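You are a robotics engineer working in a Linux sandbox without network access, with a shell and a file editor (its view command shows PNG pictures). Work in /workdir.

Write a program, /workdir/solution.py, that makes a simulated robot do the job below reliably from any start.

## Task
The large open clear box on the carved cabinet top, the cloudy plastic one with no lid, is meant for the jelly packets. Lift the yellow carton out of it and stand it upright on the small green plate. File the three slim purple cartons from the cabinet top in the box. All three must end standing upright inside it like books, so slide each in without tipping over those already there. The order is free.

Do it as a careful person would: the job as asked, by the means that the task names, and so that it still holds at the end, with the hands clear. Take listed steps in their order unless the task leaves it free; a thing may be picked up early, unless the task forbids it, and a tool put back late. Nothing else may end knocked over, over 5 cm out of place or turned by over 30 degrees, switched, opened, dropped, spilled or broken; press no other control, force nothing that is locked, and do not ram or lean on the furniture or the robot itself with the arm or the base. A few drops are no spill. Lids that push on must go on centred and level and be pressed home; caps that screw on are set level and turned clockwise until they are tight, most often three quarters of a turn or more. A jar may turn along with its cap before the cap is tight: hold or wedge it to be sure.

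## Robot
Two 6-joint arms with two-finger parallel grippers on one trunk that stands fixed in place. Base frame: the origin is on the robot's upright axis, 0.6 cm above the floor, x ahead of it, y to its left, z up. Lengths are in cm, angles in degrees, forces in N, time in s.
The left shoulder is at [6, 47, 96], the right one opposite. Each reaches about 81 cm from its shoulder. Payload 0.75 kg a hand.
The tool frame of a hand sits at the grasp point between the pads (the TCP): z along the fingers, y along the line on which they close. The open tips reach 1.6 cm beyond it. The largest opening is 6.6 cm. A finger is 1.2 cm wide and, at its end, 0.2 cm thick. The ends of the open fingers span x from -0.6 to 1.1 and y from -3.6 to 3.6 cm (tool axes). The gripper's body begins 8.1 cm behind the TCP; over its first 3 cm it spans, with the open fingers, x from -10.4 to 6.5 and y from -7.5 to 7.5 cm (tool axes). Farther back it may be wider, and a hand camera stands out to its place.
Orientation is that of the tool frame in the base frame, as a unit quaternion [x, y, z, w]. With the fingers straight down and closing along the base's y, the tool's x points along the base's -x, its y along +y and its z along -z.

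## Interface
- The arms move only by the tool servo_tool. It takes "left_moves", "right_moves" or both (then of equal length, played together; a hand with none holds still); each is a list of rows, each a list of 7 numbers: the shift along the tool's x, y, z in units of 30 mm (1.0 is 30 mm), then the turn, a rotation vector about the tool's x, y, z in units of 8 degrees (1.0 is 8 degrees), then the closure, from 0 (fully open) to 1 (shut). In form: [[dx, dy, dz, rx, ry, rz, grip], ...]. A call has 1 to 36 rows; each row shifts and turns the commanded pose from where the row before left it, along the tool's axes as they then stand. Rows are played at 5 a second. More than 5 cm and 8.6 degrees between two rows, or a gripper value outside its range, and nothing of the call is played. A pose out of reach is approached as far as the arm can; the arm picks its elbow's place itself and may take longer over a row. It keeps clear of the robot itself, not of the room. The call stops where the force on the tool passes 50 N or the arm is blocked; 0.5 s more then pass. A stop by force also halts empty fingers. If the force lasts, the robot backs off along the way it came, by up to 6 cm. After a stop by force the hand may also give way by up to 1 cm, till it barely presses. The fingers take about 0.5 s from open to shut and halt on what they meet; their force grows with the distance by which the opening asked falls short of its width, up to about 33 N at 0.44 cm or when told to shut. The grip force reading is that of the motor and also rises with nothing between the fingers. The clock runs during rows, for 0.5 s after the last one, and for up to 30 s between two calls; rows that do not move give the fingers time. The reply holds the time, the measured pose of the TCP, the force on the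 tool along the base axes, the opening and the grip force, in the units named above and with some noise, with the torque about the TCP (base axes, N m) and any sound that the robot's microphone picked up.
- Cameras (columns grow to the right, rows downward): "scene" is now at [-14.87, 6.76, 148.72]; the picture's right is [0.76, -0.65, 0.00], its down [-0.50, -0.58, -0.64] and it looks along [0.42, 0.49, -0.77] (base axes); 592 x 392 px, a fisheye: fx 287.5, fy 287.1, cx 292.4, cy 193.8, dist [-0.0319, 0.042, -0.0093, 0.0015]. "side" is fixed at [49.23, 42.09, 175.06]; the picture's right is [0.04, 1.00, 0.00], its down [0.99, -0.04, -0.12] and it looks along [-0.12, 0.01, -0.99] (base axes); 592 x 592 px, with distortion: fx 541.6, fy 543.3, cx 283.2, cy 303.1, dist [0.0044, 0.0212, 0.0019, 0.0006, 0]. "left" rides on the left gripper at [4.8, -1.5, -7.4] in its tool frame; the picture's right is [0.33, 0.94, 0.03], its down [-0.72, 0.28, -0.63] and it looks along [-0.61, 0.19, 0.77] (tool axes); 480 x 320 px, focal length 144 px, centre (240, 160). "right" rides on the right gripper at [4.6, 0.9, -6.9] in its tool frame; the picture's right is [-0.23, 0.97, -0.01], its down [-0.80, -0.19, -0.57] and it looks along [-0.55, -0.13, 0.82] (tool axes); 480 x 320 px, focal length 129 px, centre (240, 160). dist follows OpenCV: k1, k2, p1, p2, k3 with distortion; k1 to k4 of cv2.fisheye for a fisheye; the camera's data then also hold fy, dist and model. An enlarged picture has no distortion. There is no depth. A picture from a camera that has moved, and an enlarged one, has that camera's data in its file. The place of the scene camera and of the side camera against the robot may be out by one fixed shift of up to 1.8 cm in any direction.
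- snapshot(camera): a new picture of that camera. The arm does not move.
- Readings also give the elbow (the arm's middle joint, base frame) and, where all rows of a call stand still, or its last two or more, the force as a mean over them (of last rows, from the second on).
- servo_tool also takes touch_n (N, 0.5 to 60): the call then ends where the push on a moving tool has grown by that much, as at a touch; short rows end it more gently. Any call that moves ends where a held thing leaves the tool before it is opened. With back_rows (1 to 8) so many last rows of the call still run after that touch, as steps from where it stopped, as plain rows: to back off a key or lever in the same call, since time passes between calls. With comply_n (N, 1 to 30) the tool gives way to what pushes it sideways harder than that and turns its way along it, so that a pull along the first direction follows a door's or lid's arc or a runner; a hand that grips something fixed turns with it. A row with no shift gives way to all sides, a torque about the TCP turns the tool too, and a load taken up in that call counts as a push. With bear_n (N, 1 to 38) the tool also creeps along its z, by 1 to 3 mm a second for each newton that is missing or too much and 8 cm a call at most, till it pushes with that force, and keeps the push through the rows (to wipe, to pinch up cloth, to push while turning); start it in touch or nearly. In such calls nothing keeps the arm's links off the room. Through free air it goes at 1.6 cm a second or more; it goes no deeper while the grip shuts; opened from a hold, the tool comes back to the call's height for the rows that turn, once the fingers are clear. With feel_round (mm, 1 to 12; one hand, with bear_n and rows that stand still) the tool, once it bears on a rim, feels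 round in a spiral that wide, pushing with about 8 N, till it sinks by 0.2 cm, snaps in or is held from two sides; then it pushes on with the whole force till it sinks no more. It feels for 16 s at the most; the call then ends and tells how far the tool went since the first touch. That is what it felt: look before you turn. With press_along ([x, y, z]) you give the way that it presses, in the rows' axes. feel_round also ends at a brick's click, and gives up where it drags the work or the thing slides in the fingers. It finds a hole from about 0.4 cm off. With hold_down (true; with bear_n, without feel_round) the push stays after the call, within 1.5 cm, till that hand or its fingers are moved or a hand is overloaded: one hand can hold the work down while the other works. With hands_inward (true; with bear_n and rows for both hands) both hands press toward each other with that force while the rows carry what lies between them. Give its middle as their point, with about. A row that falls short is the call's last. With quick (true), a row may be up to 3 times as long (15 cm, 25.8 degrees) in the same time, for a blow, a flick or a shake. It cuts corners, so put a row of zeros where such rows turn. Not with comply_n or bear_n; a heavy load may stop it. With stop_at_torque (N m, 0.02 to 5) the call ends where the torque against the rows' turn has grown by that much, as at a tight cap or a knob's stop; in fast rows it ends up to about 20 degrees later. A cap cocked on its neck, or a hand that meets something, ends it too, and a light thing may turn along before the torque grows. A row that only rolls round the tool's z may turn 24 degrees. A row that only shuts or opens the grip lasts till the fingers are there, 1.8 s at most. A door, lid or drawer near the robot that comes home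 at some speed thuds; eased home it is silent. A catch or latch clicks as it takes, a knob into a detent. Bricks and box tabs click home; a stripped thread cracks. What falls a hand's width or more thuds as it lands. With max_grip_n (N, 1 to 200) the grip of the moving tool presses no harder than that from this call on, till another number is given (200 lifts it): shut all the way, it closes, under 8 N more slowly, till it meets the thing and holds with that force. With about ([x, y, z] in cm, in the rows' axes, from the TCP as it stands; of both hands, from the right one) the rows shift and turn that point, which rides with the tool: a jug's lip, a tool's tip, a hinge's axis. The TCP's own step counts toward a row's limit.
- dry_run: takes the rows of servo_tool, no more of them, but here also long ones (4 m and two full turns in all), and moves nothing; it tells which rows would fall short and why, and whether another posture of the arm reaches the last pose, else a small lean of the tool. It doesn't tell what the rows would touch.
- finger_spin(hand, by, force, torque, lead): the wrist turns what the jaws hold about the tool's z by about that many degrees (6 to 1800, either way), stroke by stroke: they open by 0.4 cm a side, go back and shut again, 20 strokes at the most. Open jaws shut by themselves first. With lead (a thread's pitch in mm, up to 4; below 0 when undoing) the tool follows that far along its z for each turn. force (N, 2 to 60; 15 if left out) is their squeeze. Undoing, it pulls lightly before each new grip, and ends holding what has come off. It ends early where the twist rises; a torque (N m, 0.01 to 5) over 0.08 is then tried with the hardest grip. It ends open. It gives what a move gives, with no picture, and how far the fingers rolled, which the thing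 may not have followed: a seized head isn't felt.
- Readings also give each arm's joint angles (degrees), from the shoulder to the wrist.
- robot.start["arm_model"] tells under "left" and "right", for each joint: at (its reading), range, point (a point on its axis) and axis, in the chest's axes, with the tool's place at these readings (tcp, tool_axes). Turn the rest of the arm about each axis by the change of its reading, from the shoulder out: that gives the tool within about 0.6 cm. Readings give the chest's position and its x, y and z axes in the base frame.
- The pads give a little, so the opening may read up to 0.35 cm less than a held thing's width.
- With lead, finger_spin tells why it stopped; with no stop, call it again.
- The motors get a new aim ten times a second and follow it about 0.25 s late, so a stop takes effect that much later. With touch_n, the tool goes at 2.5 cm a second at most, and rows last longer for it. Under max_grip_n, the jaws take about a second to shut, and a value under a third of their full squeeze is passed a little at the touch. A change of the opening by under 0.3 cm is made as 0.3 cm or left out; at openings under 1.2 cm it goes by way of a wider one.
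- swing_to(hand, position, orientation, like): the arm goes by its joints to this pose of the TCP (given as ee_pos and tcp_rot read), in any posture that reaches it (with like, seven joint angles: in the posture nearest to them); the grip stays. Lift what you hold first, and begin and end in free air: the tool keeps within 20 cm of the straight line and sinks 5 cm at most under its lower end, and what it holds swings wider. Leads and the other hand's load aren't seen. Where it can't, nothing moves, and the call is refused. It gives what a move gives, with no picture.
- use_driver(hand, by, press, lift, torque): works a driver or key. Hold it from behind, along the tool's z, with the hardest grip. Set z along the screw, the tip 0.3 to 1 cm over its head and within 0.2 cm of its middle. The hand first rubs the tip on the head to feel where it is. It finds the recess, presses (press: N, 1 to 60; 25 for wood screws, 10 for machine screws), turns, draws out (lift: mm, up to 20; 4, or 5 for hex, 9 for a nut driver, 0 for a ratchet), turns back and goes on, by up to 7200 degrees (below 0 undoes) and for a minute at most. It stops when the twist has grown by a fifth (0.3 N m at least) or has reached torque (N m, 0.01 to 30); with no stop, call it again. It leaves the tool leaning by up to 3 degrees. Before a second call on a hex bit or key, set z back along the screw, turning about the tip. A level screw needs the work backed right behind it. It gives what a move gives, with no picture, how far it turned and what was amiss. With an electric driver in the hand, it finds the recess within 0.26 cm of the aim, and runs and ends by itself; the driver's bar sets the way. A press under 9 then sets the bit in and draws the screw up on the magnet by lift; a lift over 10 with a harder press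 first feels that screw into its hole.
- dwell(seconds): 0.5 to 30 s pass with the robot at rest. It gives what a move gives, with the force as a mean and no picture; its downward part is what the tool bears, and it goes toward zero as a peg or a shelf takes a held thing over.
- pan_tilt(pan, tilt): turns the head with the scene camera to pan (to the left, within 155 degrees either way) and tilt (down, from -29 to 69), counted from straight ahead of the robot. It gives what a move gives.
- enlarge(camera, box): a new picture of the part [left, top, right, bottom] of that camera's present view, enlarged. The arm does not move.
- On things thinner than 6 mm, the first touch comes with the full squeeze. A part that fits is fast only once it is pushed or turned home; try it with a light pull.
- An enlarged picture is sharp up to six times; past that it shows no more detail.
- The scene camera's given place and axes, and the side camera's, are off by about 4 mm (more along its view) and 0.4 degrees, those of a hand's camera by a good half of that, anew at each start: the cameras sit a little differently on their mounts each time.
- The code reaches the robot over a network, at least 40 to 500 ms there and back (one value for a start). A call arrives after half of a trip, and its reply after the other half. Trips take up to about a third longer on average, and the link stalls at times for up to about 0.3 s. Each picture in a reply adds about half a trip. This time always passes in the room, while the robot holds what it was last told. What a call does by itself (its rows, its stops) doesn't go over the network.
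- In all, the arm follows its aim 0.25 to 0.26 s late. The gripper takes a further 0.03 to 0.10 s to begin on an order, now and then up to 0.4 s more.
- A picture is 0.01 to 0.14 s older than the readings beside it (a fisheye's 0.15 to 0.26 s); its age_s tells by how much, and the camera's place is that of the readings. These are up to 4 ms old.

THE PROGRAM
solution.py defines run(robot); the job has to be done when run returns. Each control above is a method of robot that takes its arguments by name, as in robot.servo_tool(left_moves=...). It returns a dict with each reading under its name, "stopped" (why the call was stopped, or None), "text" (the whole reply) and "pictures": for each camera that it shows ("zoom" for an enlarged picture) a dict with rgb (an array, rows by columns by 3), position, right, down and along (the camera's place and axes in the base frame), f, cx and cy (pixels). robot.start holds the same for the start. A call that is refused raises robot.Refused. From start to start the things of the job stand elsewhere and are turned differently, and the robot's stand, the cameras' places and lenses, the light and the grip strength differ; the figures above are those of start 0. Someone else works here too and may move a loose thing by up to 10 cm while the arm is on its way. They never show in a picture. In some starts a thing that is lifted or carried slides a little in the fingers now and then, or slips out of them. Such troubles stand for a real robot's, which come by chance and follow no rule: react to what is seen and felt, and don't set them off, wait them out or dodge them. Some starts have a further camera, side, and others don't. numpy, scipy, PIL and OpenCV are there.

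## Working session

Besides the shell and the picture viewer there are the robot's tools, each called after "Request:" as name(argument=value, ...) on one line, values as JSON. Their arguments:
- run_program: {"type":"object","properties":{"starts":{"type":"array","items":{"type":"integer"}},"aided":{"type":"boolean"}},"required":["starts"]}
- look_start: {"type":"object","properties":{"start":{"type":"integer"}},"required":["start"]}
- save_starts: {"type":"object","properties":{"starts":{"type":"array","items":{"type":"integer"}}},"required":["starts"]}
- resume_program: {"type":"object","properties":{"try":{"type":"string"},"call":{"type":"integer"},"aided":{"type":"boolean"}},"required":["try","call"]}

Start 0 reads:
t: 0.0
left_ee_pos: [34.8, 46.12, 96.45]
left_tcp_rot: [0.002, 1.0, 0.001, -0.004]
left_wrist_force: [-0.6, 0.5, 1.0]
left_ft_torque: [-0.02, 0.03, 0.04]
left_opening: 6.59
left_grasp_force: 0.0
left_joint angles: [1.8, -9.7, 0.0, 119.5, -0.1, 70.8, 1.6]
left_elbow: [6.8, 47.0, 126.61]
right_ee_pos: [28.8, -0.19, 90.26]
right_tcp_rot: [-0.001, 1.0, -0.006, -0.004]
right_wrist_force: [-0.5, 1.4, 0.1]
right_ft_torque: [-0.07, 0.01, 0.01]
right_opening: 6.59
right_grasp_force: 0.1
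right_joint angles: [64.0, 37.4, 0.0, 64.0, 0.2, 79.4, 63.7]
right_elbow: [16.08, -26.39, 116.21]
chest position: [-0.01, -0.0, 95.99]
chest axes: [[1.0, 0.0, 0.0], [0.0, 1.0, 0.0], [0.0, 0.0, 1.0]]
head pan, tilt: [49.2, 50.1]
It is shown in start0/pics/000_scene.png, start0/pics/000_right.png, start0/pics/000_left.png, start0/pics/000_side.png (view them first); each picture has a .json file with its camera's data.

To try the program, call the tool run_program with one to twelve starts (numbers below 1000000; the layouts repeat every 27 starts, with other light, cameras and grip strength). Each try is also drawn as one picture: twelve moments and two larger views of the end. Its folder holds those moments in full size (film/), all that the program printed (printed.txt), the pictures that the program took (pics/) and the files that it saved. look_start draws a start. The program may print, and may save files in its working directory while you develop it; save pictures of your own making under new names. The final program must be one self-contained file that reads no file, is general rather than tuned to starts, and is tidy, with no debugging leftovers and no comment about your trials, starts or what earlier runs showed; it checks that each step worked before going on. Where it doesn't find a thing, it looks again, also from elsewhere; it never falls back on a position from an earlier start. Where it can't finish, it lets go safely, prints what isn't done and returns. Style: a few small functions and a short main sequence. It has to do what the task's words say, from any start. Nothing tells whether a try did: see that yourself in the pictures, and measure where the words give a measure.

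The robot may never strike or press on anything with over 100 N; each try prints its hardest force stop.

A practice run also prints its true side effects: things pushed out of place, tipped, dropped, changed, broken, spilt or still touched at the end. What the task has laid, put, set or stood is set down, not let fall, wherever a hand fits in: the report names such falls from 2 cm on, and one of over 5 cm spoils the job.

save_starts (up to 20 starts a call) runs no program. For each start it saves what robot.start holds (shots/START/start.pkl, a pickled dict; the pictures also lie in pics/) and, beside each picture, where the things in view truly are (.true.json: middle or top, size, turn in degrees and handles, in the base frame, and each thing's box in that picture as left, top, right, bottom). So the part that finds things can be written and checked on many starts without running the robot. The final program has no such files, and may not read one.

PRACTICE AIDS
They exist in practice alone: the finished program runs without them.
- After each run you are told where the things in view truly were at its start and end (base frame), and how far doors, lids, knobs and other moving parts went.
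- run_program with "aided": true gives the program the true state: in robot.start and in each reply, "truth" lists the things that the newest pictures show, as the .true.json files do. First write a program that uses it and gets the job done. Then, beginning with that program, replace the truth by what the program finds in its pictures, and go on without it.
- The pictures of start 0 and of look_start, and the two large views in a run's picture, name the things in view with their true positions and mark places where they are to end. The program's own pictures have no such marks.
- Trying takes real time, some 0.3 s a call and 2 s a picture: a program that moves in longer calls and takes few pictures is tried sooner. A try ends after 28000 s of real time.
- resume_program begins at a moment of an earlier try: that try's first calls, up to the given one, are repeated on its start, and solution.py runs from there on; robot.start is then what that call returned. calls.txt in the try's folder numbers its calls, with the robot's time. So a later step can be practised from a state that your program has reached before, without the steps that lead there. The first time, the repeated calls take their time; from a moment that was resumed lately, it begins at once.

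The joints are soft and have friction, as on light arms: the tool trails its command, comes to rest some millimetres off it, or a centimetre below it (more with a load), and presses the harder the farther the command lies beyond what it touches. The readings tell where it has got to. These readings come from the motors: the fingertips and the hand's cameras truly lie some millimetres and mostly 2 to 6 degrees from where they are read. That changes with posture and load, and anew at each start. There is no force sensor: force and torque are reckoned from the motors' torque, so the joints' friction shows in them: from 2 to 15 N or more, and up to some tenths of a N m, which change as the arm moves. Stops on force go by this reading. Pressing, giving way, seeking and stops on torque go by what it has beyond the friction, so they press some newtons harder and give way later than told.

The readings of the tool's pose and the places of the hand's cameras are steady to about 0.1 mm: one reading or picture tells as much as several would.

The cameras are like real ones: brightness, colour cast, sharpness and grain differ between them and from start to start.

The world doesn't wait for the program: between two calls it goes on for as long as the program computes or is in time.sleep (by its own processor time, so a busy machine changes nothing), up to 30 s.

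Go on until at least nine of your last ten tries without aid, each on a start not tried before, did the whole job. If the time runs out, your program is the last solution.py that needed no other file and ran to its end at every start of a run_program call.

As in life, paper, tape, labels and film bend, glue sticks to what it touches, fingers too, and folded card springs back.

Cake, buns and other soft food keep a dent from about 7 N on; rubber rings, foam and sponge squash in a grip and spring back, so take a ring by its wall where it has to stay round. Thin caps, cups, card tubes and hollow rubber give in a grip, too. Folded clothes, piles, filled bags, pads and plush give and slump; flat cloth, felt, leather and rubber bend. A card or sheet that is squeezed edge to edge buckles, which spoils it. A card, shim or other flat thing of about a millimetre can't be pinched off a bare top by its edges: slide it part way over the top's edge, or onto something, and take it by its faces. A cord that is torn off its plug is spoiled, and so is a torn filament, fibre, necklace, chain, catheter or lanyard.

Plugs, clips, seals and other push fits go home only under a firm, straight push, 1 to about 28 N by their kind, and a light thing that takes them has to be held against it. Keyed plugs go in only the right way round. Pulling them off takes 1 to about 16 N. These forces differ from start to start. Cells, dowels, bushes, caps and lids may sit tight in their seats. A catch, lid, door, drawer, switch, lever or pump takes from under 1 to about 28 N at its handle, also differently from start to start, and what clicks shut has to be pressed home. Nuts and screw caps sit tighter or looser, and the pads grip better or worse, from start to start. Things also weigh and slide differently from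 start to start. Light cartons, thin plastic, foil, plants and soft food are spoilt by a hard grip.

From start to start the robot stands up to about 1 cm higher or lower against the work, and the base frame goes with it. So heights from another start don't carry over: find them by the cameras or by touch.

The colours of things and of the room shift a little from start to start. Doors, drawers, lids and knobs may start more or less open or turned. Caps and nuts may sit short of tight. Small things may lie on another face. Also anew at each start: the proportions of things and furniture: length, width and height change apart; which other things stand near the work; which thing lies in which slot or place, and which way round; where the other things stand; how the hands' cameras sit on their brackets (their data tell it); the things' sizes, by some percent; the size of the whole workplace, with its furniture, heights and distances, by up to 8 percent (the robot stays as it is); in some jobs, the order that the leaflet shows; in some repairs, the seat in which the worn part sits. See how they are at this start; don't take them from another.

```bash
cd /workdir && ls -laR . | head -50 && cat start0/pics/*.json && nproc && free -g && python3 -c "import cv2, scipy, numpy; print(cv2.__version__, scipy.__version__, numpy.__version__)"; pip list 2>/dev/null
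```

```text
.:
total 16
drwxr-xr-x  4 agent agent 4096 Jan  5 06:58 .
drwxr-xr-x 22 root  root  4096 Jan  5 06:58 ..
drwxr-xr-x  2 agent agent 4096 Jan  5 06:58 pics
drwxr-xr-x  3 agent agent 4096 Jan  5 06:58 start0

./pics:
total 8
drwxr-xr-x 2 agent agent 4096 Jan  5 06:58 .
drwxr-xr-x 4 agent agent 4096 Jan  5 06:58 ..

./start0:
total 12
drwxr-xr-x 3 agent agent 4096 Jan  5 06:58 .
drwxr-xr-x 4 agent agent 4096 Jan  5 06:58 ..
drwxr-xr-x 2 agent agent 4096 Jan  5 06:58 pics

./start0/pics:
total 1180
drwxr-xr-x 2 agent agent   4096 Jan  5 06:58 .
drwxr-xr-x 3 agent agent   4096 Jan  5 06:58 ..
-rw-r--r-- 1 agent agent    197 Jan  1  1970 000_left.json
-rw-r--r-- 1 agent agent 184934 Jan  1  1970 000_left.png
-rw-r--r-- 1 agent agent    196 Jan  1  1970 000_right.json
-rw-r--r-- 1 agent agent 222297 Jan  1  1970 000_right.png
-rw-r--r-- 1 agent agent    271 Jan  1  1970 000_scene.json
-rw-r--r-- 1 agent agent 329981 Jan  1  1970 000_scene.png
-rw-r--r-- 1 agent agent    270 Jan  1  1970 000_side.json
-rw-r--r-- 1 agent agent 435031 Jan  1  1970 000_side.png
{"position": [30.15, 44.65, 103.96], "right": [-0.3316, 0.9429, -0.0307], "down": [0.7285, 0.2766, 0.6267], "along": [0.5994, 0.1855, -0.7786], "f": 144.1, "cx": 240.0, "cy": 160.0, "age_s": 0.044}{"position": [24.17, 0.88, 97.27], "right": [0.2282, 0.9736, -0.0086], "down": [0.8054, -0.1837, 0.5635], "along": [0.5471, -0.1355, -0.8261], "f": 128.6, "cx": 240.0, "cy": 160.0, "age_s": 0.048}{"position": [-14.87, 6.76, 148.72], "right": [0.7574, -0.6529, 0.0], "down": [-0.5008, -0.581, -0.6415], "along": [0.4189, 0.4859, -0.7671], "f": 287.5, "cx": 292.4, "cy": 193.8, "fy": 287.1, "dist": [-0.0319, 0.042, -0.0093, 0.0015], "model": "fisheye", "age_s": 0.192}{"position": [49.23, 42.09, 175.06], "right": [0.0417, 0.9991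, 0.0], "down": [0.992, -0.0414, -0.1196], "along": [-0.1195, 0.005, -0.9928], "f": 541.6, "cx": 283.2, "cy": 303.1, "fy": 543.3, "dist": [0.0044, 0.0212, 0.0019, 0.0006, 0], "model": "radial", "age_s": 0.091}2
               total        used        free      shared  buff/cache   available
Mem:               3           0           3           0           0           3
Swap:              0           0           0
4.12.0 1.16.1 2.3.5
```

View /workdir/start0/pics/000_scene.png

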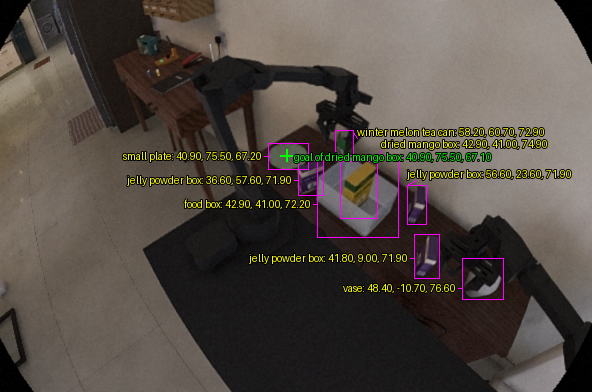

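View /workdir/start0/pics/000_right.png

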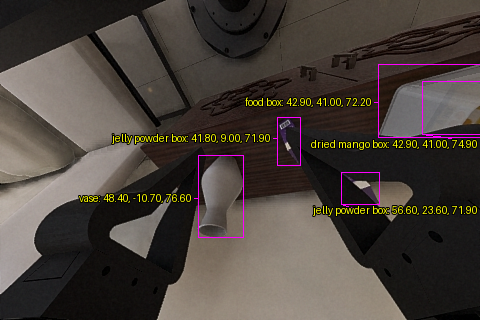

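View /workdir/start0/pics/000_left.png

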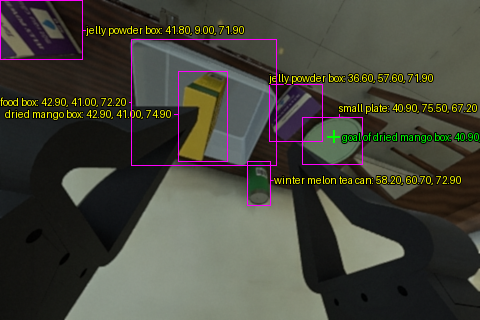

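View /workdir/start0/pics/000_side.png

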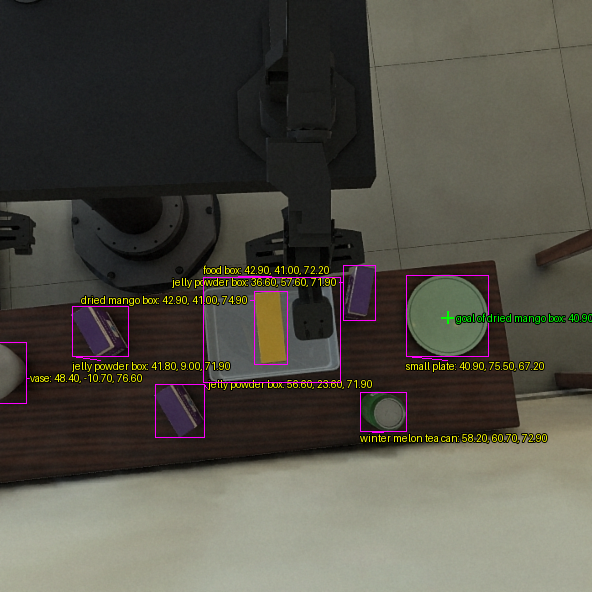

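Request:
save_starts(starts=[0,1,2,3,4,5,6,7,8,9,10,11,12,13,14,15,16,17,18,19])

```text
shots/0: start.pkl, pics/000_scene.true.json, pics/000_right.true.json, pics/000_left.true.json, pics/000_side.true.json
shots/1: start.pkl, pics/000_scene.true.json, pics/000_right.true.json, pics/000_left.true.json, pics/000_side.true.json
shots/2: start.pkl, pics/000_scene.true.json, pics/000_right.true.json, pics/000_left.true.json, pics/000_side.true.json
shots/3: start.pkl, pics/000_scene.true.json, pics/000_right.true.json, pics/000_left.true.json, pics/000_side.true.json
shots/4: start.pkl, pics/000_scene.true.json, pics/000_right.true.json, pics/000_left.true.json, pics/000_side.true.json
shots/5: start.pkl, pics/000_scene.true.json, pics/000_right.true.json, pics/000_left.true.json, pics/000_side.true.json
shots/6: start.pkl, pics/000_scene.true.json, pics/000_right.true.json, pics/000_left.true.json, pics/000_side.true.json
shots/7: start.pkl, pics/000_scene.true.json, pics/000_right.true.json, pics/000_left.true.json, pics/000_side.true.json
shots/8: start.pkl, pics/000_scene.true.json, pics/000_right.true.json, pics/000_left.true.json, pics/000_side.true.json
shots/9: start.pkl, pics/000_scene.true.json, pics/000_right.true.json, pics/000_left.true.json, pics/000_side.true.json
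shots/10: start.pkl, pics/000_scene.true.json, pics/000_right.true.json, pics/000_left.true.json, pics/000_side.true.json
shots/11: start.pkl, pics/000_scene.true.json, pics/000_right.true.json, pics/000_left.true.json, pics/000_side.true.json
shots/12: start.pkl, pics/000_scene.true.json, pics/000_right.true.json, pics/000_left.true.json, pics/000_side.true.json
shots/13: start.pkl, pics/000_scene.true.json, pics/000_right.true.json, pics/000_left.true.json, pics/000_side.true.json
shots/14: start.pkl, pics/000_scene.true.json, pics/000_right.true.json, pics/000_left.true.json, pics/000_side.true.json
shots/15: start.pkl, pics/000_scene.true.json, pics/000_right.true.json, pics/000_left.true.json, pics/000_side.true.json
shots/16: start.pkl, pics/000_scene.true.json, pics/000_right.true.json, pics/000_left.true.json, pics/000_side.true.json
shots/17: start.pkl, pics/000_scene.true.json, pics/000_right.true.json, pics/000_left.true.json, pics/000_side.true.json
shots/18: start.pkl, pics/000_scene.true.json, pics/000_right.true.json, pics/000_left.true.json, pics/000_side.true.json
shots/19: start.pkl, pics/000_scene.true.json, pics/000_right.true.json, pics/000_left.true.json, pics/000_side.true.json
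```

Request:
save_starts(starts=[20,21,22,23,24,25,26,27,28,29,30,31,32,33,34,35,36,37,38,39])

```text
shots/20: start.pkl, pics/000_scene.true.json, pics/000_right.true.json, pics/000_left.true.json, pics/000_side.true.json
shots/21: start.pkl, pics/000_scene.true.json, pics/000_right.true.json, pics/000_left.true.json, pics/000_side.true.json
shots/22: start.pkl, pics/000_scene.true.json, pics/000_right.true.json, pics/000_left.true.json, pics/000_side.true.json
shots/23: start.pkl, pics/000_scene.true.json, pics/000_right.true.json, pics/000_left.true.json, pics/000_side.true.json
shots/24: start.pkl, pics/000_scene.true.json, pics/000_right.true.json, pics/000_left.true.json, pics/000_side.true.json
shots/25: start.pkl, pics/000_scene.true.json, pics/000_right.true.json, pics/000_left.true.json, pics/000_side.true.json
shots/26: start.pkl, pics/000_scene.true.json, pics/000_right.true.json, pics/000_left.true.json, pics/000_side.true.json
shots/27: start.pkl, pics/000_scene.true.json, pics/000_right.true.json, pics/000_left.true.json, pics/000_side.true.json
shots/28: start.pkl, pics/000_scene.true.json, pics/000_right.true.json, pics/000_left.true.json, pics/000_side.true.json
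shots/29: start.pkl, pics/000_scene.true.json, pics/000_right.true.json, pics/000_left.true.json, pics/000_side.true.json
shots/30: start.pkl, pics/000_scene.true.json, pics/000_right.true.json, pics/000_left.true.json, pics/000_side.true.json
shots/31: start.pkl, pics/000_scene.true.json, pics/000_right.true.json, pics/000_left.true.json, pics/000_side.true.json
shots/32: start.pkl, pics/000_scene.true.json, pics/000_right.true.json, pics/000_left.true.json, pics/000_side.true.json
shots/33: start.pkl, pics/000_scene.true.json, pics/000_right.true.json, pics/000_left.true.json, pics/000_side.true.json
shots/34: start.pkl, pics/000_scene.true.json, pics/000_right.true.json, pics/000_left.true.json, pics/000_side.true.json
shots/35: start.pkl, pics/000_scene.true.json, pics/000_right.true.json, pics/000_left.true.json, pics/000_side.true.json
shots/36: start.pkl, pics/000_scene.true.json, pics/000_right.true.json, pics/000_left.true.json, pics/000_side.true.json
shots/37: start.pkl, pics/000_scene.true.json, pics/000_right.true.json, pics/000_left.true.json, pics/000_side.true.json
shots/38: start.pkl, pics/000_scene.true.json, pics/000_right.true.json, pics/000_left.true.json, pics/000_side.true.json
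shots/39: start.pkl, pics/000_scene.true.json, pics/000_right.true.json, pics/000_left.true.json, pics/000_side.true.json
```

```bash
cd /workdir && cat shots/0/pics/000_scene.true.json; echo; ls shots/0/pics; python3 -c "
import pickle
d=pickle.load(open('shots/0/start.pkl','rb'))
for k,v in d.items():
    if k=='pictures':
        for c,p in v.items(): print(c,{a:(b if a!='rgb' else b.shape) for a,b in p.items()})
    else: print(k,':',v)
"
```

```text
{"time_s": 0.0, "things": [{"name": "dried mango box", "centre": [42.9, 41.0, 74.9], "size": [11.8, 4.3, 16.4], "yaw": -176.0, "tilt": 0, "foot_top_z": [66.7, 83.1], "box": [340, 161, 377, 218]}, {"name": "small plate", "centre": [40.9, 75.5, 67.2], "size": [16.0, 16.0, 1.9], "yaw": 155.0, "tilt": 0, "foot_top_z": [66.2, 68.1], "box": [268, 143, 308, 169]}, {"name": "jelly powder box", "centre": [36.6, 57.6, 71.9], "size": [8.6, 3.2, 11.3], "yaw": 167.0, "tilt": 0, "foot_top_z": [66.2, 77.6], "box": [298, 160, 323, 195]}, {"name": "jelly powder box", "centre": [41.8, 9.0, 71.9], "size": [8.6, 3.2, 11.3], "yaw": -151.0, "tilt": 0, "foot_top_z": [66.2, 77.6], "box": [414, 234, 439, 278]}, {"name": "jelly powder box", "centre": [56.6, 23.6, 71.9], "size": [8.6, 3.2, 11.3], "yaw": -150.0, "tilt": 0, "foot_top_z": [66.2, 77.6], "box": [407, 185, 426, 224]}, {"name": "vase", "centre": [48.4, -10.7, 76.6], "size": [10.9, 10.9, 20.6], "yaw": -172.0, "tilt": 0, "foot_top_z": [66.2, 86.9], "box": [462, 258, 503, 299]}, {"name": "food box", "centre": [42.9, 41.0, 72.2], "size": [23.0, 16.6, 11.9], "yaw": -86.0, "tilt": 0, "foot_top_z": [66.2, 78.2], "box": [317, 155, 398, 237]}, {"name": "winter melon tea can", "centre": [58.2, 60.7, 72.9], "size": [6.2, 6.1, 13.4], "yaw": 149.0, "tilt": 0, "foot_top_z": [66.2, 79.6], "box": [335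, 130, 353, 161]}]}
000_left.json
000_left.png
000_left.true.json
000_right.json
000_right.png
000_right.true.json
000_scene.json
000_scene.png
000_scene.true.json
000_side.json
000_side.png
000_side.true.json
stopped : None
text : t: 0.0
left_ee_pos: [34.8, 46.12, 96.45]
left_tcp_rot: [0.002, 1.0, 0.001, -0.004]
left_wrist_force: [-0.6, 0.5, 1.0]
left_ft_torque: [-0.02, 0.03, 0.04]
left_opening: 6.59
left_grasp_force: 0.0
left_joint angles: [1.8, -9.7, 0.0, 119.5, -0.1, 70.8, 1.6]
left_elbow: [6.8, 47.0, 126.61]
right_ee_pos: [28.8, -0.19, 90.26]
right_tcp_rot: [-0.001, 1.0, -0.006, -0.004]
right_wrist_force: [-0.5, 1.4, 0.1]
right_ft_torque: [-0.07, 0.01, 0.01]
right_opening: 6.59
right_grasp_force: 0.1
right_joint angles: [64.0, 37.4, 0.0, 64.0, 0.2, 79.4, 63.7]
right_elbow: [16.08, -26.39, 116.21]
chest position: [-0.01, -0.0, 95.99]
chest axes: [[1.0, 0.0, 0.0], [0.0, 1.0, 0.0], [0.0, 0.0, 1.0]]
head pan, tilt: [49.2, 50.1]
t : 0.0
left_ee_pos : [34.8, 46.12, 96.45]
left_tcp_rot : [0.002, 1.0, 0.001, -0.004]
left_wrist_force : [-0.6, 0.5, 1.0]
left_ft_torque : [-0.02, 0.03, 0.04]
left_opening : 6.59
left_grasp_force : 0.0
left_joint angles : [1.8, -9.7, 0.0, 119.5, -0.1, 70.8, 1.6]
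left_elbow : [6.8, 47.0, 126.61]
right_ee_pos : [28.8, -0.19, 90.26]
right_tcp_rot : [-0.001, 1.0, -0.006, -0.004]
right_wrist_force : [-0.5, 1.4, 0.1]
right_ft_torque : [-0.07, 0.01, 0.01]
right_opening : 6.59
right_grasp_force : 0.1
right_joint angles : [64.0, 37.4, 0.0, 64.0, 0.2, 79.4, 63.7]
right_elbow : [16.08, -26.39, 116.21]
chest position : [-0.01, -0.0, 95.99]
chest axes : [[1.0, 0.0, 0.0], [0.0, 1.0, 0.0], [0.0, 0.0, 1.0]]
head pan, tilt : [49.2, 50.1]
scene {'position': array([-14.87,   6.76, 148.72]), 'right': array([ 0.7574, -0.6529,  0.    ]), 'down': array([-0.5008, -0.581 , -0.6415]), 'along': array([ 0.4189,  0.4859, -0.7671]), 'f': 287.5, 'cx': 292.4, 'cy': 193.8, 'fy': 287.1, 'dist': array([-0.0319,  0.042 , -0.0093,  0.0015]), 'model': 'fisheye', 'age_s': 0.192, 'rgb': (392, 592, 3)}
right {'position': array([24.17,  0.88, 97.27]), 'right': array([ 0.2282,  0.9736, -0.0086]), 'down': array([ 0.8054, -0.1837,  0.5635]), 'along': array([ 0.5471, -0.1355, -0.8261]), 'f': 128.6, 'cx': 240.0, 'cy': 160.0, 'age_s': 0.048, 'rgb': (320, 480, 3)}
left {'position': array([ 30.15,  44.65, 103.96]), 'right': array([-0.3316,  0.9429, -0.0307]), 'down': array([0.7285, 0.2766, 0.6267]), 'along': array([ 0.5994,  0.1855, -0.7786]), 'f': 144.1, 'cx': 240.0, 'cy': 160.0, 'age_s': 0.044, 'rgb': (320, 480, 3)}
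side {'position': array([ 49.23,  42.09, 175.06]), 'right': array([0.0417, 0.9991, 0.    ]), 'down': array([ 0.992 , -0.0414, -0.1196]), 'along': array([-0.1195,  0.005 , -0.9928]), 'f': 541.6, 'cx': 283.2, 'cy': 303.1, 'fy': 543.3, 'dist': array([0.0044, 0.0212, 0.0019, 0.0006, 0.    ]), 'model': 'radial', 'age_s': 0.091, 'rgb': (592, 592, 3)}
arm_model : {'left': {'at': [1.83, -9.74, 0.0, 119.52, -0.11, 70.81, 1.64], 'range': [[-175.0, 175.0], [-104.0, 70.0], [0.0, 0.0], [2.0, 178.0], [-175.0, 175.0], [-105.0, 126.0], [-175.0, 175.0]], 'point': [[6.0, 47.0, -4.8], [6.0, 47.0, 0.0], [6.0, 47.0, 0.0], [6.79, 46.97, 30.58], [25.6, 46.37, 23.81], [35.01, 46.07, 20.42], [34.9, 46.09, 9.95]], 'axis': [[0.0, 0.0, -1.0], [0.032, 0.9995, 0.0], [0.0, 0.0, 0.0], [0.032, 0.9995, 0.0], [-0.9405, 0.0301, 0.3383], [0.0326, 0.9995, 0.0017], [0.0102, -0.0021, 0.9999]], 'slides': [False, False, False, False, False, False, False], 'tcp': [34.81, 46.11, 0.45], 'tool_axes': [[-1.0, 0.0031, 0.0094], [0.0032, 1.0, 0.002], [-0.0094, 0.0021, -1.0]]}, 'right': {'at': [63.96, 37.44, 0.0, 64.03, 0.21, 79.41, 63.75], 'range': [[-175.0, 175.0], [-104.0, 70.0], [0.0, 0.0], [2.0, 178.0], [-175.0, 175.0], [-105.0, 126.0], [-175.0, 175.0]], 'point': [[6.0, -47.0, -4.81], [6.0, -47.0, 0.0], [6.0, -47.0, 0.0], [16.08, -26.36, 20.2], [24.68, -8.75, 16.22], [28.99, 0.05, 14.23], [28.88, -0.07, 3.76]], 'axis': [[0.0, 0.0, 1.0], [-0.8985, 0.4389, 0.0], [0.0, 0.0, 0.0], [-0.8985, 0.4389, 0.0], [0.4302, 0.8806, -0.1988], [-0.8982, 0.4396, 0.0035], [-0.0099, -0.0121, -0.9999]], 'slides': [False, False, False, False, False, False, False], 'tcp': [28.8, -0.19, -5.74], 'tool_axes': [[-1.0, -0.0022, 0.0091], [-0.0024, 0.9999, -0.0121], [-0.0091, -0.0121, -0.9999]]}}
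```

```bash
cd /workdir && cat > tru.py <<'E'
import json,pickle,glob,os
def truth(s):
    T={}
    for f in glob.glob(f'/workdir/shots/{s}/pics/*.true.json'):
        for t in json.load(open(f))['things']:
            T[(t['name'],tuple(t.get('centre',t.get('top',[0]))))]=t
    return list(T.values())
def start(s): return pickle.load(open(f'/workdir/shots/{s}/start.pkl','rb'))
E
python3 -c "
from tru import *
for s in range(0,30):
    d=start(s)
    print('==',s,list(d['pictures']),d['left_ee_pos'],d['right_ee_pos'],d['head pan, tilt'],d['chest position'], d['pictures']['scene']['position'])
    for t in sorted(truth(s),key=lambda t:t['name']):
        print('   ',t['name'][:14],t.get('centre'),t['size'],int(t['yaw']),t['tilt'],t['foot_top_z'][0])
"
```

```text
== 0 ['scene', 'right', 'left', 'side'] [34.8, 46.12, 96.45] [28.8, -0.19, 90.26] [49.2, 50.1] [-0.01, -0.0, 95.99] [-14.87   6.76 148.72]
    dried mango bo [42.9, 41.0, 74.9] [11.8, 4.3, 16.4] -176 0 66.7
    food box [42.9, 41.0, 72.2] [23.0, 16.6, 11.9] -86 0 66.2
    jelly powder b [36.6, 57.6, 71.9] [8.6, 3.2, 11.3] 167 0 66.2
    jelly powder b [41.8, 9.0, 71.9] [8.6, 3.2, 11.3] -151 0 66.2
    jelly powder b [56.6, 23.6, 71.9] [8.6, 3.2, 11.3] -150 0 66.2
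    small plate [40.9, 75.5, 67.2] [16.0, 16.0, 1.9] 155 0 66.2
    vase [48.4, -10.7, 76.6] [10.9, 10.9, 20.6] -172 0 66.2
    winter melon t [58.2, 60.7, 72.9] [6.2, 6.1, 13.4] 149 0 66.2
== 1 ['scene', 'right', 'left', 'side'] [37.37, 18.65, 93.45] [39.9, -12.38, 94.19] [28.6, 68.8] [-0.0, -0.0, 96.0] [-15.18   3.   146.22]
    dried mango bo [52.1, 0.2, 73.6] [10.4, 3.8, 16.1] -174 0 65.6
    food box [52.1, 0.2, 71.0] [20.2, 14.5, 11.7] -84 0 65.2
    jelly powder b [56.9, 16.3, 70.7] [7.5, 2.8, 11.0] 149 0 65.2
    jelly powder b [63.7, -23.5, 70.7] [7.5, 2.8, 11.0] 39 0 65.2
    jelly powder b [58.7, -15.1, 70.7] [7.5, 2.8, 11.0] -60 0 65.2
    small plate [50.9, 40.5, 66.1] [14.2, 14.2, 1.9] -77 0 65.2
    soy sauce bott [70.7, -37.5, 76.0] [5.2, 5.2, 21.7] -127 0 65.2
    vase [58.9, -44.3, 75.2] [9.6, 9.6, 20.1] 149 0 65.2
== 2 ['scene', 'right', 'left', 'side'] [38.05, 17.32, 98.16] [33.42, -11.54, 97.94] [-2.0, 62.5] [-0.0, -0.01, 96.0] [-13.45  -0.26 146.96]
    dried mango bo [55.2, 7.5, 76.2] [10.6, 3.8, 16.5] -177 0 68.0
    food box [55.2, 7.5, 73.6] [20.5, 14.8, 12.0] -87 0 67.6
    jelly powder b [60.1, 23.7, 73.2] [7.7, 2.9, 11.4] -126 0 67.6
    jelly powder b [61.5, -28.1, 73.2] [7.7, 2.9, 11.4] -43 0 67.6
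    jelly powder b [49.6, -9.7, 73.2] [7.7, 2.9, 11.4] -34 0 67.6
    small plate [60.4, 38.9, 68.5] [14.8, 14.8, 1.9] 143 0 67.6
    toilet roll [68.4, -15.2, 72.7] [9.8, 9.8, 10.2] 156 0 67.6
    vase [60.1, -38.9, 77.9] [9.8, 9.8, 20.7] -173 0 67.6
== 3 ['scene', 'right', 'left', 'side'] [36.95, 39.83, 89.54] [28.78, 1.89, 86.11] [38.0, 30.4] [0.01, -0.02, 95.99] [-12.28   6.58 152.14]
    dried mango bo [45.8, 47.1, 73.2] [11.3, 4.1, 16.1] -140 0 65.2Traceback (most recent call last):
  File "<string>", line 7, in <module>
    print('   ',t['name'][:14],t.get('centre'),t['size'],int(t['yaw']),t['tilt'],t['foot_top_z'][0])
                                                                       ~^^^^^^^^
KeyError: 'tilt'
```

```bash
cd /workdir && python3 -c "
from tru import *
for s in range(3,30):
    d=start(s)
    print('==',s,len(d['pictures']),d['left_ee_pos'],d['right_ee_pos'],d['head pan, tilt'])
    for t in sorted(truth(s),key=lambda t:t['name']):
        if t['name'].startswith('dried'): print('  dried',t['size'],int(t['yaw']));continue
        print('  ',t['name'][:9],*t.get('centre',t.get('top',[])),'|',*t.get('size',[]),'|',t.get('yaw'))
"
```

```text
== 3 4 [36.95, 39.83, 89.54] [28.78, 1.89, 86.11] [38.0, 30.4]
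  dried [11.3, 4.1, 16.1] -140
   food box 45.8 47.1 65.2 | 21.4 15.2 | -50.0
   food box 45.8 47.1 70.6 | 22.0 15.8 11.6 | -50.0
   jelly pow 32.1 57.4 70.3 | 8.2 3.1 11.0 | 46.0
   jelly pow 54.3 32.4 70.3 | 8.2 3.1 11.0 | 48.0
   jelly pow 42.8 27.3 70.3 | 8.2 3.1 11.0 | 177.0
   plum wine 66.3 24.3 76.3 | 6.7 6.7 23.0 | -154.0
   small pla 24.5 71.8 65.8 | 15.2 15.2 1.9 | -79.0
== 4 4 [34.28, 8.79, 86.76] [46.22, -25.89, 90.9] [1.1, 35.1]
  dried [10.4, 3.8, 14.5] 177
   fish sauc 46.8 -52.0 71.3 | 6.4 6.4 24.0 | -135.0
   food box 39.5 -5.2 64.5 | 20.3 14.6 10.5 | -93.0
   jelly pow 41.9 10.4 64.2 | 7.6 2.8 10.0 | 8.0
   jelly pow 39.6 -30.4 64.2 | 7.6 2.8 10.0 | 88.0
   jelly pow 41.4 -22.1 64.2 | 7.6 2.8 10.0 | -33.0
   small pla 41.1 21.8 60.1 | 14.9 14.9 1.7 | 1.0
   vase 33.8 -55.4 68.3 | 9.7 9.7 18.2 | 143.0
== 5 4 [37.74, 18.09, 99.37] [27.21, -9.98, 106.71] [12.6, 32.4]
  dried [11.8, 4.3, 18.3] -178
   food box 51.8 6.4 81.7 | 23.0 16.5 13.3 | -88.0
   jelly pow 45.2 27.0 81.3 | 8.6 3.2 12.6 | 89.0
   jelly pow 54.3 -30.0 81.3 | 8.6 3.2 12.6 | 135.0
   jelly pow 60.0 -17.5 81.3 | 8.6 3.2 12.6 | 14.0
   small pla 58.9 46.0 76.1 | 16.4 16.4 2.1 | -163.0
== 6 4 [29.9, 45.87, 105.83] [28.88, 1.59, 96.96] [47.1, 36.9]
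  dried [11.9, 4.3, 18.7] -134
   food box 48.0 54.0 81.9 | 23.1 16.6 13.5 | -44.0
   jelly pow 23.0 57.0 81.5 | 8.6 3.2 12.8 | 63.0
   jelly pow 75.6 29.3 81.5 | 8.6 3.2 12.8 | 20.0
   jelly pow 55.1 34.2 81.5 | 8.6 3.2 12.8 | -175.0
   small pla 16.0 77.9 76.2 | 17.1 17.1 2.2 | 33.0
== 7 4 [46.74, 18.9, 86.0] [33.78, -10.28, 86.9] [20.1, 68.8]
  dried [10.1, 3.7, 15.5] 173
   food box 50.4 4.9 62.9 | 19.2 13.6 | -97.0
   food box 50.4 4.9 68.1 | 19.7 14.2 11.3 | -97.0
   jelly pow 60.7 20.6 67.8 | 7.4 2.8 10.7 | 12.0
   jelly pow 57.6 -24.4 67.8 | 7.4 2.8 10.7 | 157.0
   jelly pow 53.5 -13.0 67.8 | 7.4 2.8 10.7 | 21.0
   small pla 58.4 30.4 63.4 | 13.8 13.8 1.9 | 85.0
   soy sauce 58.7 -43.0 73.0 | 5.1 5.1 21.0 | -78.0
   vase 47.9 -38.7 72.2 | 9.4 9.4 19.5 | -157.0
== 8 4 [36.11, 21.04, 91.74] [44.91, -16.95, 82.85] [22.2, 55.8]
   beaker 41.6 -53.9 63.2 | 6.9 6.6 9.0 | -33.0
  dried [10.6, 3.9, 14.4] -173
   food box 46.1 6.2 59.0 | 20.0 14.2 | -83.0
   food box 46.1 6.2 63.9 | 20.6 14.8 10.4 | -83.0
   jelly pow 41.7 19.9 63.6 | 7.7 2.9 9.9 | -170.0
   jelly pow 50.7 -23.9 63.6 | 7.7 2.9 9.9 | -140.0
   jelly pow 35.1 -13.6 63.6 | 7.7 2.9 9.9 | 29.0
   small pla 32.9 33.7 59.6 | 14.7 14.7 1.7 | 36.0
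   vase 49.5 -43.4 67.7 | 9.8 9.8 18.0 | -168.0
== 9 4 [39.63, 12.94, 90.1] [44.02, -26.3, 97.08] [7.8, 68.8]
  dried [11.7, 4.3, 16.2] 178
   food box 50.8 -4.5 65.6 | 22.2 15.8 | -92.0
   food box 50.8 -4.5 71.1 | 22.8 16.4 11.7 | -92.0
   jelly pow 51.4 17.7 70.8 | 8.5 3.2 11.1 | -157.0
   jelly pow 54.9 -37.4 70.8 | 8.5 3.2 11.1 | 47.0
   jelly pow 57.6 -22.6 70.8 | 8.5 3.2 11.1 | -116.0
   kitchen r 61.8 -56.4 75.4 | 12.2 12.2 20.3 | 131.0
   sesame ja 47.8 51.7 69.8 | 6.0 6.0 9.1 | -134.0
   small pla 58.0 30.8 66.2 | 16.7 16.7 1.9 | 166.0
   vase 45.5 -60.6 75.4 | 10.9 10.9 20.3 | -165.0
== 10 4 [40.39, 18.86, 96.03] [37.48, -18.5, 100.89] [-8.7, 51.6]
  dried [11.4, 4.1, 17.0] 176
   food box 54.5 -4.7 69.8 | 21.5 15.3 | -94.0
   food box 54.5 -4.7 75.5 | 22.1 15.9 12.3 | -94.0
   jelly pow 52.2 12.8 75.2 | 8.3 3.1 11.7 | 150.0
   jelly pow 61.4 -22.7 75.2 | 8.3 3.1 11.7 | 124.0
   jelly pow 50.2 -24.0 75.2 | 8.3 3.1 11.7 | -178.0
   small pla 58.3 33.2 70.4 | 16.5 16.5 2.0 | -142.0
== 11 4 [39.18, 14.62, 97.7] [42.96, -21.68, 90.23] [-17.4, 68.8]
  dried [10.7, 3.9, 16.1] -177
   food box 53.3 0.7 66.0 | 20.2 14.4 | -87.0
   food box 53.3 0.7 71.5 | 20.8 15.0 11.7 | -87.0
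   jelly pow 49.1 17.4 71.2 | 7.8 2.9 11.1 | -162.0
   jelly pow 58.8 -31.0 71.2 | 7.8 2.9 11.1 | 173.0
   jelly pow 59.3 -25.2 71.2 | 7.8 2.9 11.1 | -6.0
   plum wine 70.6 -50.3 78.2 | 6.9 6.9 25.1 | 13.0
   small pla 63.1 25.6 66.6 | 15.3 15.3 1.9 | 3.0
   vase 59.7 -43.9 75.7 | 9.9 9.9 20.2 | -124.0
== 12 4 [28.89, -1.3, 93.57] [33.06, -32.38, 100.98] [-37.0, 49.4]
  dried [11.8, 4.3, 16.5] 177
   food box 53.6 -18.7 72.9 | 22.9 16.5 12.0 | -93.0
   jelly pow 43.8 3.0 72.6 | 8.6 3.2 11.3 | -98.0
   jelly pow 47.8 -56.3 72.6 | 8.6 3.2 11.3 | 28.0
   jelly pow 54.5 -43.4 72.6 | 8.6 3.2 11.3 | -97.0
   small pla 60.7 14.7 67.9 | 16.3 16.3 1.9 | 24.0
== 13 4 [34.72, 23.18, 97.04] [34.94, -5.39, 100.66] [-4.2, 68.8]
  dried [11.8, 4.3, 17.6] -176
   food box 51.5 12.2 78.6 | 22.9 16.5 12.8 | -86.0
   jelly pow 54.0 29.1 78.3 | 8.5 3.2 12.1 | 20.0
   jelly pow 55.6 -25.9 78.3 | 8.5 3.2 12.1 | 23.0
   jelly pow 59.6 -6.9 78.3 | 8.5 3.2 12.1 | 136.0
   small pla 53.5 44.3 73.3 | 16.2 16.2 2.1 | -65.0
== 14 4 [39.66, 13.08, 95.01] [42.02, -28.15, 98.24] [-18.0, 50.0]
   deodorant 69.0 22.5 75.4 | 5.1 5.1 15.9 | -100.0
  dried [11.7, 4.2, 16.5] 175
   food box 49.6 -5.7 67.9 | 22.1 15.7 | -95.0
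   food box 49.6 -5.7 73.4 | 22.7 16.3 12.0 | -95.0
   jelly pow 62.1 9.9 73.1 | 8.5 3.2 11.3 | 6.0
   jelly pow 53.0 -42.8 73.1 | 8.5 3.2 11.3 | 40.0
   jelly pow 59.0 -30.1 73.1 | 8.5 3.2 11.3 | -80.0
   lid 69.0 22.5 82.3 | 5.1 5.1 4.4 | -100.0
   small pla 51.9 26.1 68.4 | 16.1 16.1 2.0 | 110.0
   vase 41.8 -61.3 77.8 | 10.8 10.8 20.7 | 140.0
== 15 4 [40.09, 11.65, 89.25] [44.49, -27.75, 94.6] [-12.8, 53.7]
  dried [10.7, 3.9, 15.0] 173
   food box 44.2 -4.8 62.0 | 20.2 14.4 | -97.0
   food box 44.2 -4.8 67.1 | 20.8 15.0 10.9 | -97.0
   jelly pow 36.6 12.1 66.8 | 7.8 2.9 10.3 | -162.0
   jelly pow 44.8 -36.3 66.8 | 7.8 2.9 10.3 | -22.0
   jelly pow 46.1 -23.5 66.8 | 7.8 2.9 10.3 | -88.0
   small pla 45.1 34.5 62.5 | 14.5 14.5 1.8 | -30.0
   vase 42.8 -52.3 71.1 | 9.9 9.9 18.8 | 174.0
== 16 4 [29.02, 40.76, 95.92] [28.34, 5.38, 90.4] [21.2, 65.2]
  dried [10.6, 3.9, 16.5] -134
   food box 38.7 52.6 72.9 | 20.7 14.9 11.9 | -44.0
   jelly pow 25.6 59.0 72.5 | 7.7 2.9 11.3 | 43.0
   jelly pow 66.4 29.6 72.5 | 7.7 2.9 11.3 | 176.0
   jelly pow 50.8 40.5 72.5 | 7.7 2.9 11.3 | -42.0
   small pla 8.4 72.2 67.9 | 15.0 15.0 2.0 | 134.0
== 17 4 [47.4, 35.17, 100.49] [28.65, -4.09, 92.83] [9.3, 41.6]
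  dried [11.6, 4.2, 16.2] 180
   food box 47.8 13.4 67.2 | 21.9 15.6 | -90.0
   food box 47.8 13.4 72.7 | 22.5 16.2 11.8 | -90.0
   jelly pow 44.0 30.6 72.4 | 8.4 3.2 11.1 | 163.0
   jelly pow 50.8 -27.1 72.4 | 8.4 3.2 11.1 | 168.0
   jelly pow 47.7 -5.6 72.4 | 8.4 3.2 11.1 | 79.0
   sesame oi 64.3 -17.8 78.4 | 6.2 6.2 23.2 | -56.0
   small pla 48.6 43.7 67.8 | 16.7 16.7 1.9 | 170.0
== 18 4 [37.75, 18.0, 98.88] [38.59, -16.06, 92.68] [-9.0, 68.8]
  dried [11.6, 4.2, 15.9] -174
   food box 49.5 3.3 65.2 | 21.8 15.5 | -84.0
   food box 49.5 3.3 70.5 | 22.5 16.2 11.5 | -84.0
   jelly pow 50.2 20.2 70.2 | 8.4 3.2 10.9 | -1.0
   jelly pow 53.6 -22.6 70.2 | 8.4 3.2 10.9 | 115.0
   jelly pow 54.6 -15.1 70.2 | 8.4 3.2 10.9 | 173.0
   red wine  67.1 -34.9 78.4 | 9.0 9.0 27.2 | -18.0
   salted pl 63.0 30.8 70.7 | 7.6 7.6 11.9 | 164.0
   small pla 46.0 39.0 65.7 | 16.1 16.1 1.8 | -178.0
   vase 60.5 -48.4 74.7 | 10.7 10.7 19.9 | -178.0
== 19 4 [38.65, 15.92, 92.93] [37.41, -18.64, 93.51] [-4.1, 34.8]
  dried [10.6, 3.9, 15.0] -175
   food box 38.2 -4.1 60.2 | 20.0 14.3 | -85.0
   food box 38.2 -4.1 65.3 | 20.6 14.8 10.8 | -85.0
   jelly pow 38.7 11.3 65.0 | 7.7 2.9 10.3 | -137.0
   jelly pow 47.4 -31.8 65.0 | 7.7 2.9 10.3 | -170.0
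   jelly pow 44.2 -21.7 65.0 | 7.7 2.9 10.3 | -86.0
   small pla 38.0 27.3 60.8 | 15.3 15.3 1.8 | 20.0
== 20 4 [37.24, 18.92, 84.17] [38.18, -16.98, 90.01] [27.3, 57.9]
  dried [10.3, 3.7, 14.2] 178
   food box 35.7 3.9 57.4 | 19.4 13.8 | -92.0
   food box 35.7 3.9 62.2 | 19.9 14.4 10.3 | -92.0
   jelly pow 34.8 18.5 61.9 | 7.5 2.8 9.7 | 175.0
   jelly pow 39.5 -23.1 61.9 | 7.5 2.8 9.7 | 37.0
   jelly pow 42.5 -14.0 61.9 | 7.5 2.8 9.7 | 124.0
   kitchen r 49.2 48.9 65.3 | 9.6 9.6 16.5 | -63.0
   small pla 42.2 31.2 57.9 | 14.6 14.6 1.7 | -67.0
   vase 42.9 -45.6 65.9 | 9.5 9.5 17.8 | 128.0
== 21 4 [34.1, 24.24, 104.97] [34.82, -6.08, 99.96] [-10.5, 32.6]
  dried [11.4, 4.1, 17.4] -179
   food box 56.2 20.2 77.0 | 22.1 15.9 12.6 | -89.0
   jelly pow 49.9 36.4 76.7 | 8.3 3.1 12.0 | 36.0
   jelly pow 56.6 -21.4 76.7 | 8.3 3.1 12.0 | 19.0
   jelly pow 61.6 -9.1 76.7 | 8.3 3.1 12.0 | 22.0
   small pla 52.5 50.6 71.7 | 16.4 16.4 2.1 | 63.0
== 22 4 [39.72, 20.83, 96.99] [40.53, -10.16, 94.02] [25.1, 45.7]
  dried [11.6, 4.2, 15.6] -175
   food box 60.8 12.9 70.0 | 22.5 16.2 11.3 | -85.0
   jelly pow 56.2 28.8 69.7 | 8.4 3.2 10.7 | -174.0
   jelly pow 64.6 -26.8 69.7 | 8.4 3.2 10.7 | 64.0
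   jelly pow 50.5 -13.3 69.7 | 8.4 3.2 10.7 | -63.0
   lotus see 68.6 -9.8 70.0 | 6.8 6.8 11.4 | 105.0
   small pla 47.7 45.3 65.2 | 16.1 16.1 1.9 | 176.0
   vase 65.9 -39.4 74.1 | 10.7 10.7 19.6 | -145.0
== 23 4 [39.63, 13.34, 96.87] [38.56, -21.61, 91.5] [6.3, 61.9]
  dried [10.4, 3.8, 15.8] -174
   food box 46.4 -1.0 64.3 | 19.6 14.0 | -84.0
   food box 46.4 -1.0 69.6 | 20.2 14.5 11.5 | -84.0
   jelly pow 42.5 14.9 69.3 | 7.5 2.8 10.9 | 20.0
   jelly pow 52.2 -32.8 69.3 | 7.5 2.8 10.9 | 58.0
   jelly pow 54.5 -18.7 69.3 | 7.5 2.8 10.9 | -155.0
   small pla 42.2 26.8 64.8 | 14.2 14.2 1.9 | -35.0
   toilet ro 64.0 -47.4 68.6 | 10.3 10.3 9.5 | -41.0
   vase 51.3 -49.3 73.8 | 9.6 9.6 19.9 | -147.0
== 24 4 [38.94, 15.11, 92.4] [45.3, -27.58, 87.06] [-17.3, 38.0]
  dried [10.5, 3.8, 15.8] 178
   food box 49.0 -2.1 63.9 | 19.8 14.1 | -92.0
   food box 49.0 -2.1 69.3 | 20.4 14.7 11.4 | -92.0
   jelly pow 43.9 12.7 69.0 | 7.6 2.9 10.8 | 22.0
   jelly pow 53.2 -33.0 69.0 | 7.6 2.9 10.8 | 132.0
   jelly pow 55.1 -17.5 69.0 | 7.6 2.9 10.8 | -8.0
   small pla 57.1 28.4 64.5 | 14.7 14.7 1.8 | 22.0
   toilet ro 60.8 -53.3 68.5 | 10.1 10.1 9.8 | 114.0
   vase 46.1 -50.5 73.4 | 9.7 9.7 19.8 | 172.0
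== 25 4 [34.52, 7.89, 98.31] [37.39, -18.74, 100.35] [-14.2, 61.7]
  dried [11.5, 4.2, 17.6] 173
   food box 54.5 -9.1 77.3 | 22.4 16.1 12.8 | -97.0
   jelly pow 57.6 7.6 77.0 | 8.4 3.1 12.1 | 177.0
   jelly pow 59.9 -35.0 77.0 | 8.4 3.1 12.1 | -105.0
   jelly pow 50.2 -30.8 77.0 | 8.4 3.1 12.1 | -172.0
   small pla 64.3 22.5 72.0 | 15.7 15.7 2.1 | 0.0
== 26 4 [40.31, 10.81, 88.95] [50.88, -31.24, 86.16] [10.2, 56.9]
  dried [10.6, 3.9, 14.7] 175
   food box 50.5 -10.2 60.6 | 20.0 14.3 | -95.0
   food box 50.5 -10.2 65.6 | 20.6 14.8 10.7 | -95.0
   jelly pow 50.6 6.3 65.3 | 7.7 2.9 10.1 | 54.0
   jelly pow 58.5 -39.0 65.3 | 7.7 2.9 10.1 | 75.0
   jelly pow 47.5 -38.7 65.3 | 7.7 2.9 10.1 | -122.0
   small pla 55.8 26.6 61.1 | 15.0 15.0 1.8 | 67.0
   vase 45.0 -58.8 69.5 | 9.8 9.8 18.5 | 179.0
== 27 4 [35.29, 45.77, 95.61] [28.84, 0.88, 93.51] [19.9, 64.6]
  dried [11.8, 4.3, 16.4] -176
   food box 42.9 41.0 72.2 | 23.0 16.6 11.9 | -86.0
   jelly pow 36.6 57.6 71.9 | 8.6 3.2 11.3 | 167.0
   jelly pow 41.8 9.0 71.9 | 8.6 3.2 11.3 | -151.0
   jelly pow 56.6 23.6 71.9 | 8.6 3.2 11.3 | -150.0
   small pla 40.9 75.5 67.2 | 16.0 16.0 1.9 | 155.0
   vase 48.4 -10.7 76.6 | 10.9 10.9 20.6 | -172.0
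   winter me 58.2 60.7 72.9 | 6.2 6.1 13.4 | 149.0
== 28 4 [42.65, 22.4, 91.45] [32.62, -13.79, 99.45] [-13.3, 57.2]
  dried [10.4, 3.8, 16.1] -174
   food box 52.1 0.2 65.6 | 19.6 13.9 | -84.0
   food box 52.1 0.2 71.0 | 20.2 14.5 11.7 | -84.0
   jelly pow 56.9 16.3 70.7 | 7.5 2.8 11.0 | 149.0
   jelly pow 63.7 -23.5 70.7 | 7.5 2.8 11.0 | 39.0
   jelly pow 58.7 -15.1 70.7 | 7.5 2.8 11.0 | -60.0
   small pla 50.9 40.5 66.1 | 14.2 14.2 1.9 | -77.0
== 29 4 [37.99, 17.35, 91.96] [38.9, -15.07, 92.77] [7.4, 36.9]
  dried [10.6, 3.8, 16.5] -177
   food box 55.2 7.5 68.0 | 20.0 14.2 | -87.0
   food box 55.2 7.5 73.6 | 20.5 14.8 12.0 | -87.0
   jelly pow 60.1 23.8 73.2 | 7.7 2.9 11.4 | -126.0
   jelly pow 61.5 -28.1 73.2 | 7.7 2.9 11.4 | -43.0
   jelly pow 49.6 -9.7 73.2 | 7.7 2.9 11.4 | -34.0
   small pla 60.4 38.9 68.5 | 14.8 14.8 1.9 | 143.0
   toilet ro 68.4 -15.2 72.7 | 9.8 9.8 10.2 | 156.0
   vase 60.1 -38.9 77.9 | 9.8 9.8 20.7 | -173.0
```

```bash
cd /workdir && mkdir -p tmp && python3 -c "
from tru import *
import numpy as np, cv2
for k in range(3):
    ims=[]
    for s in range(9*k,9*k+9):
        im=start(s)['pictures']['scene']['rgb'][:,:,::-1].copy()
        cv2.putText(im,str(s),(5,20),0,0.7,(0,255,255),2)
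        ims.append(im)
    cv2.imwrite(f'tmp/m{k}.png',np.vstack([np.hstack(ims[i:i+3]) for i in (0,3,6)]))
"
```

```text
(no output)
```

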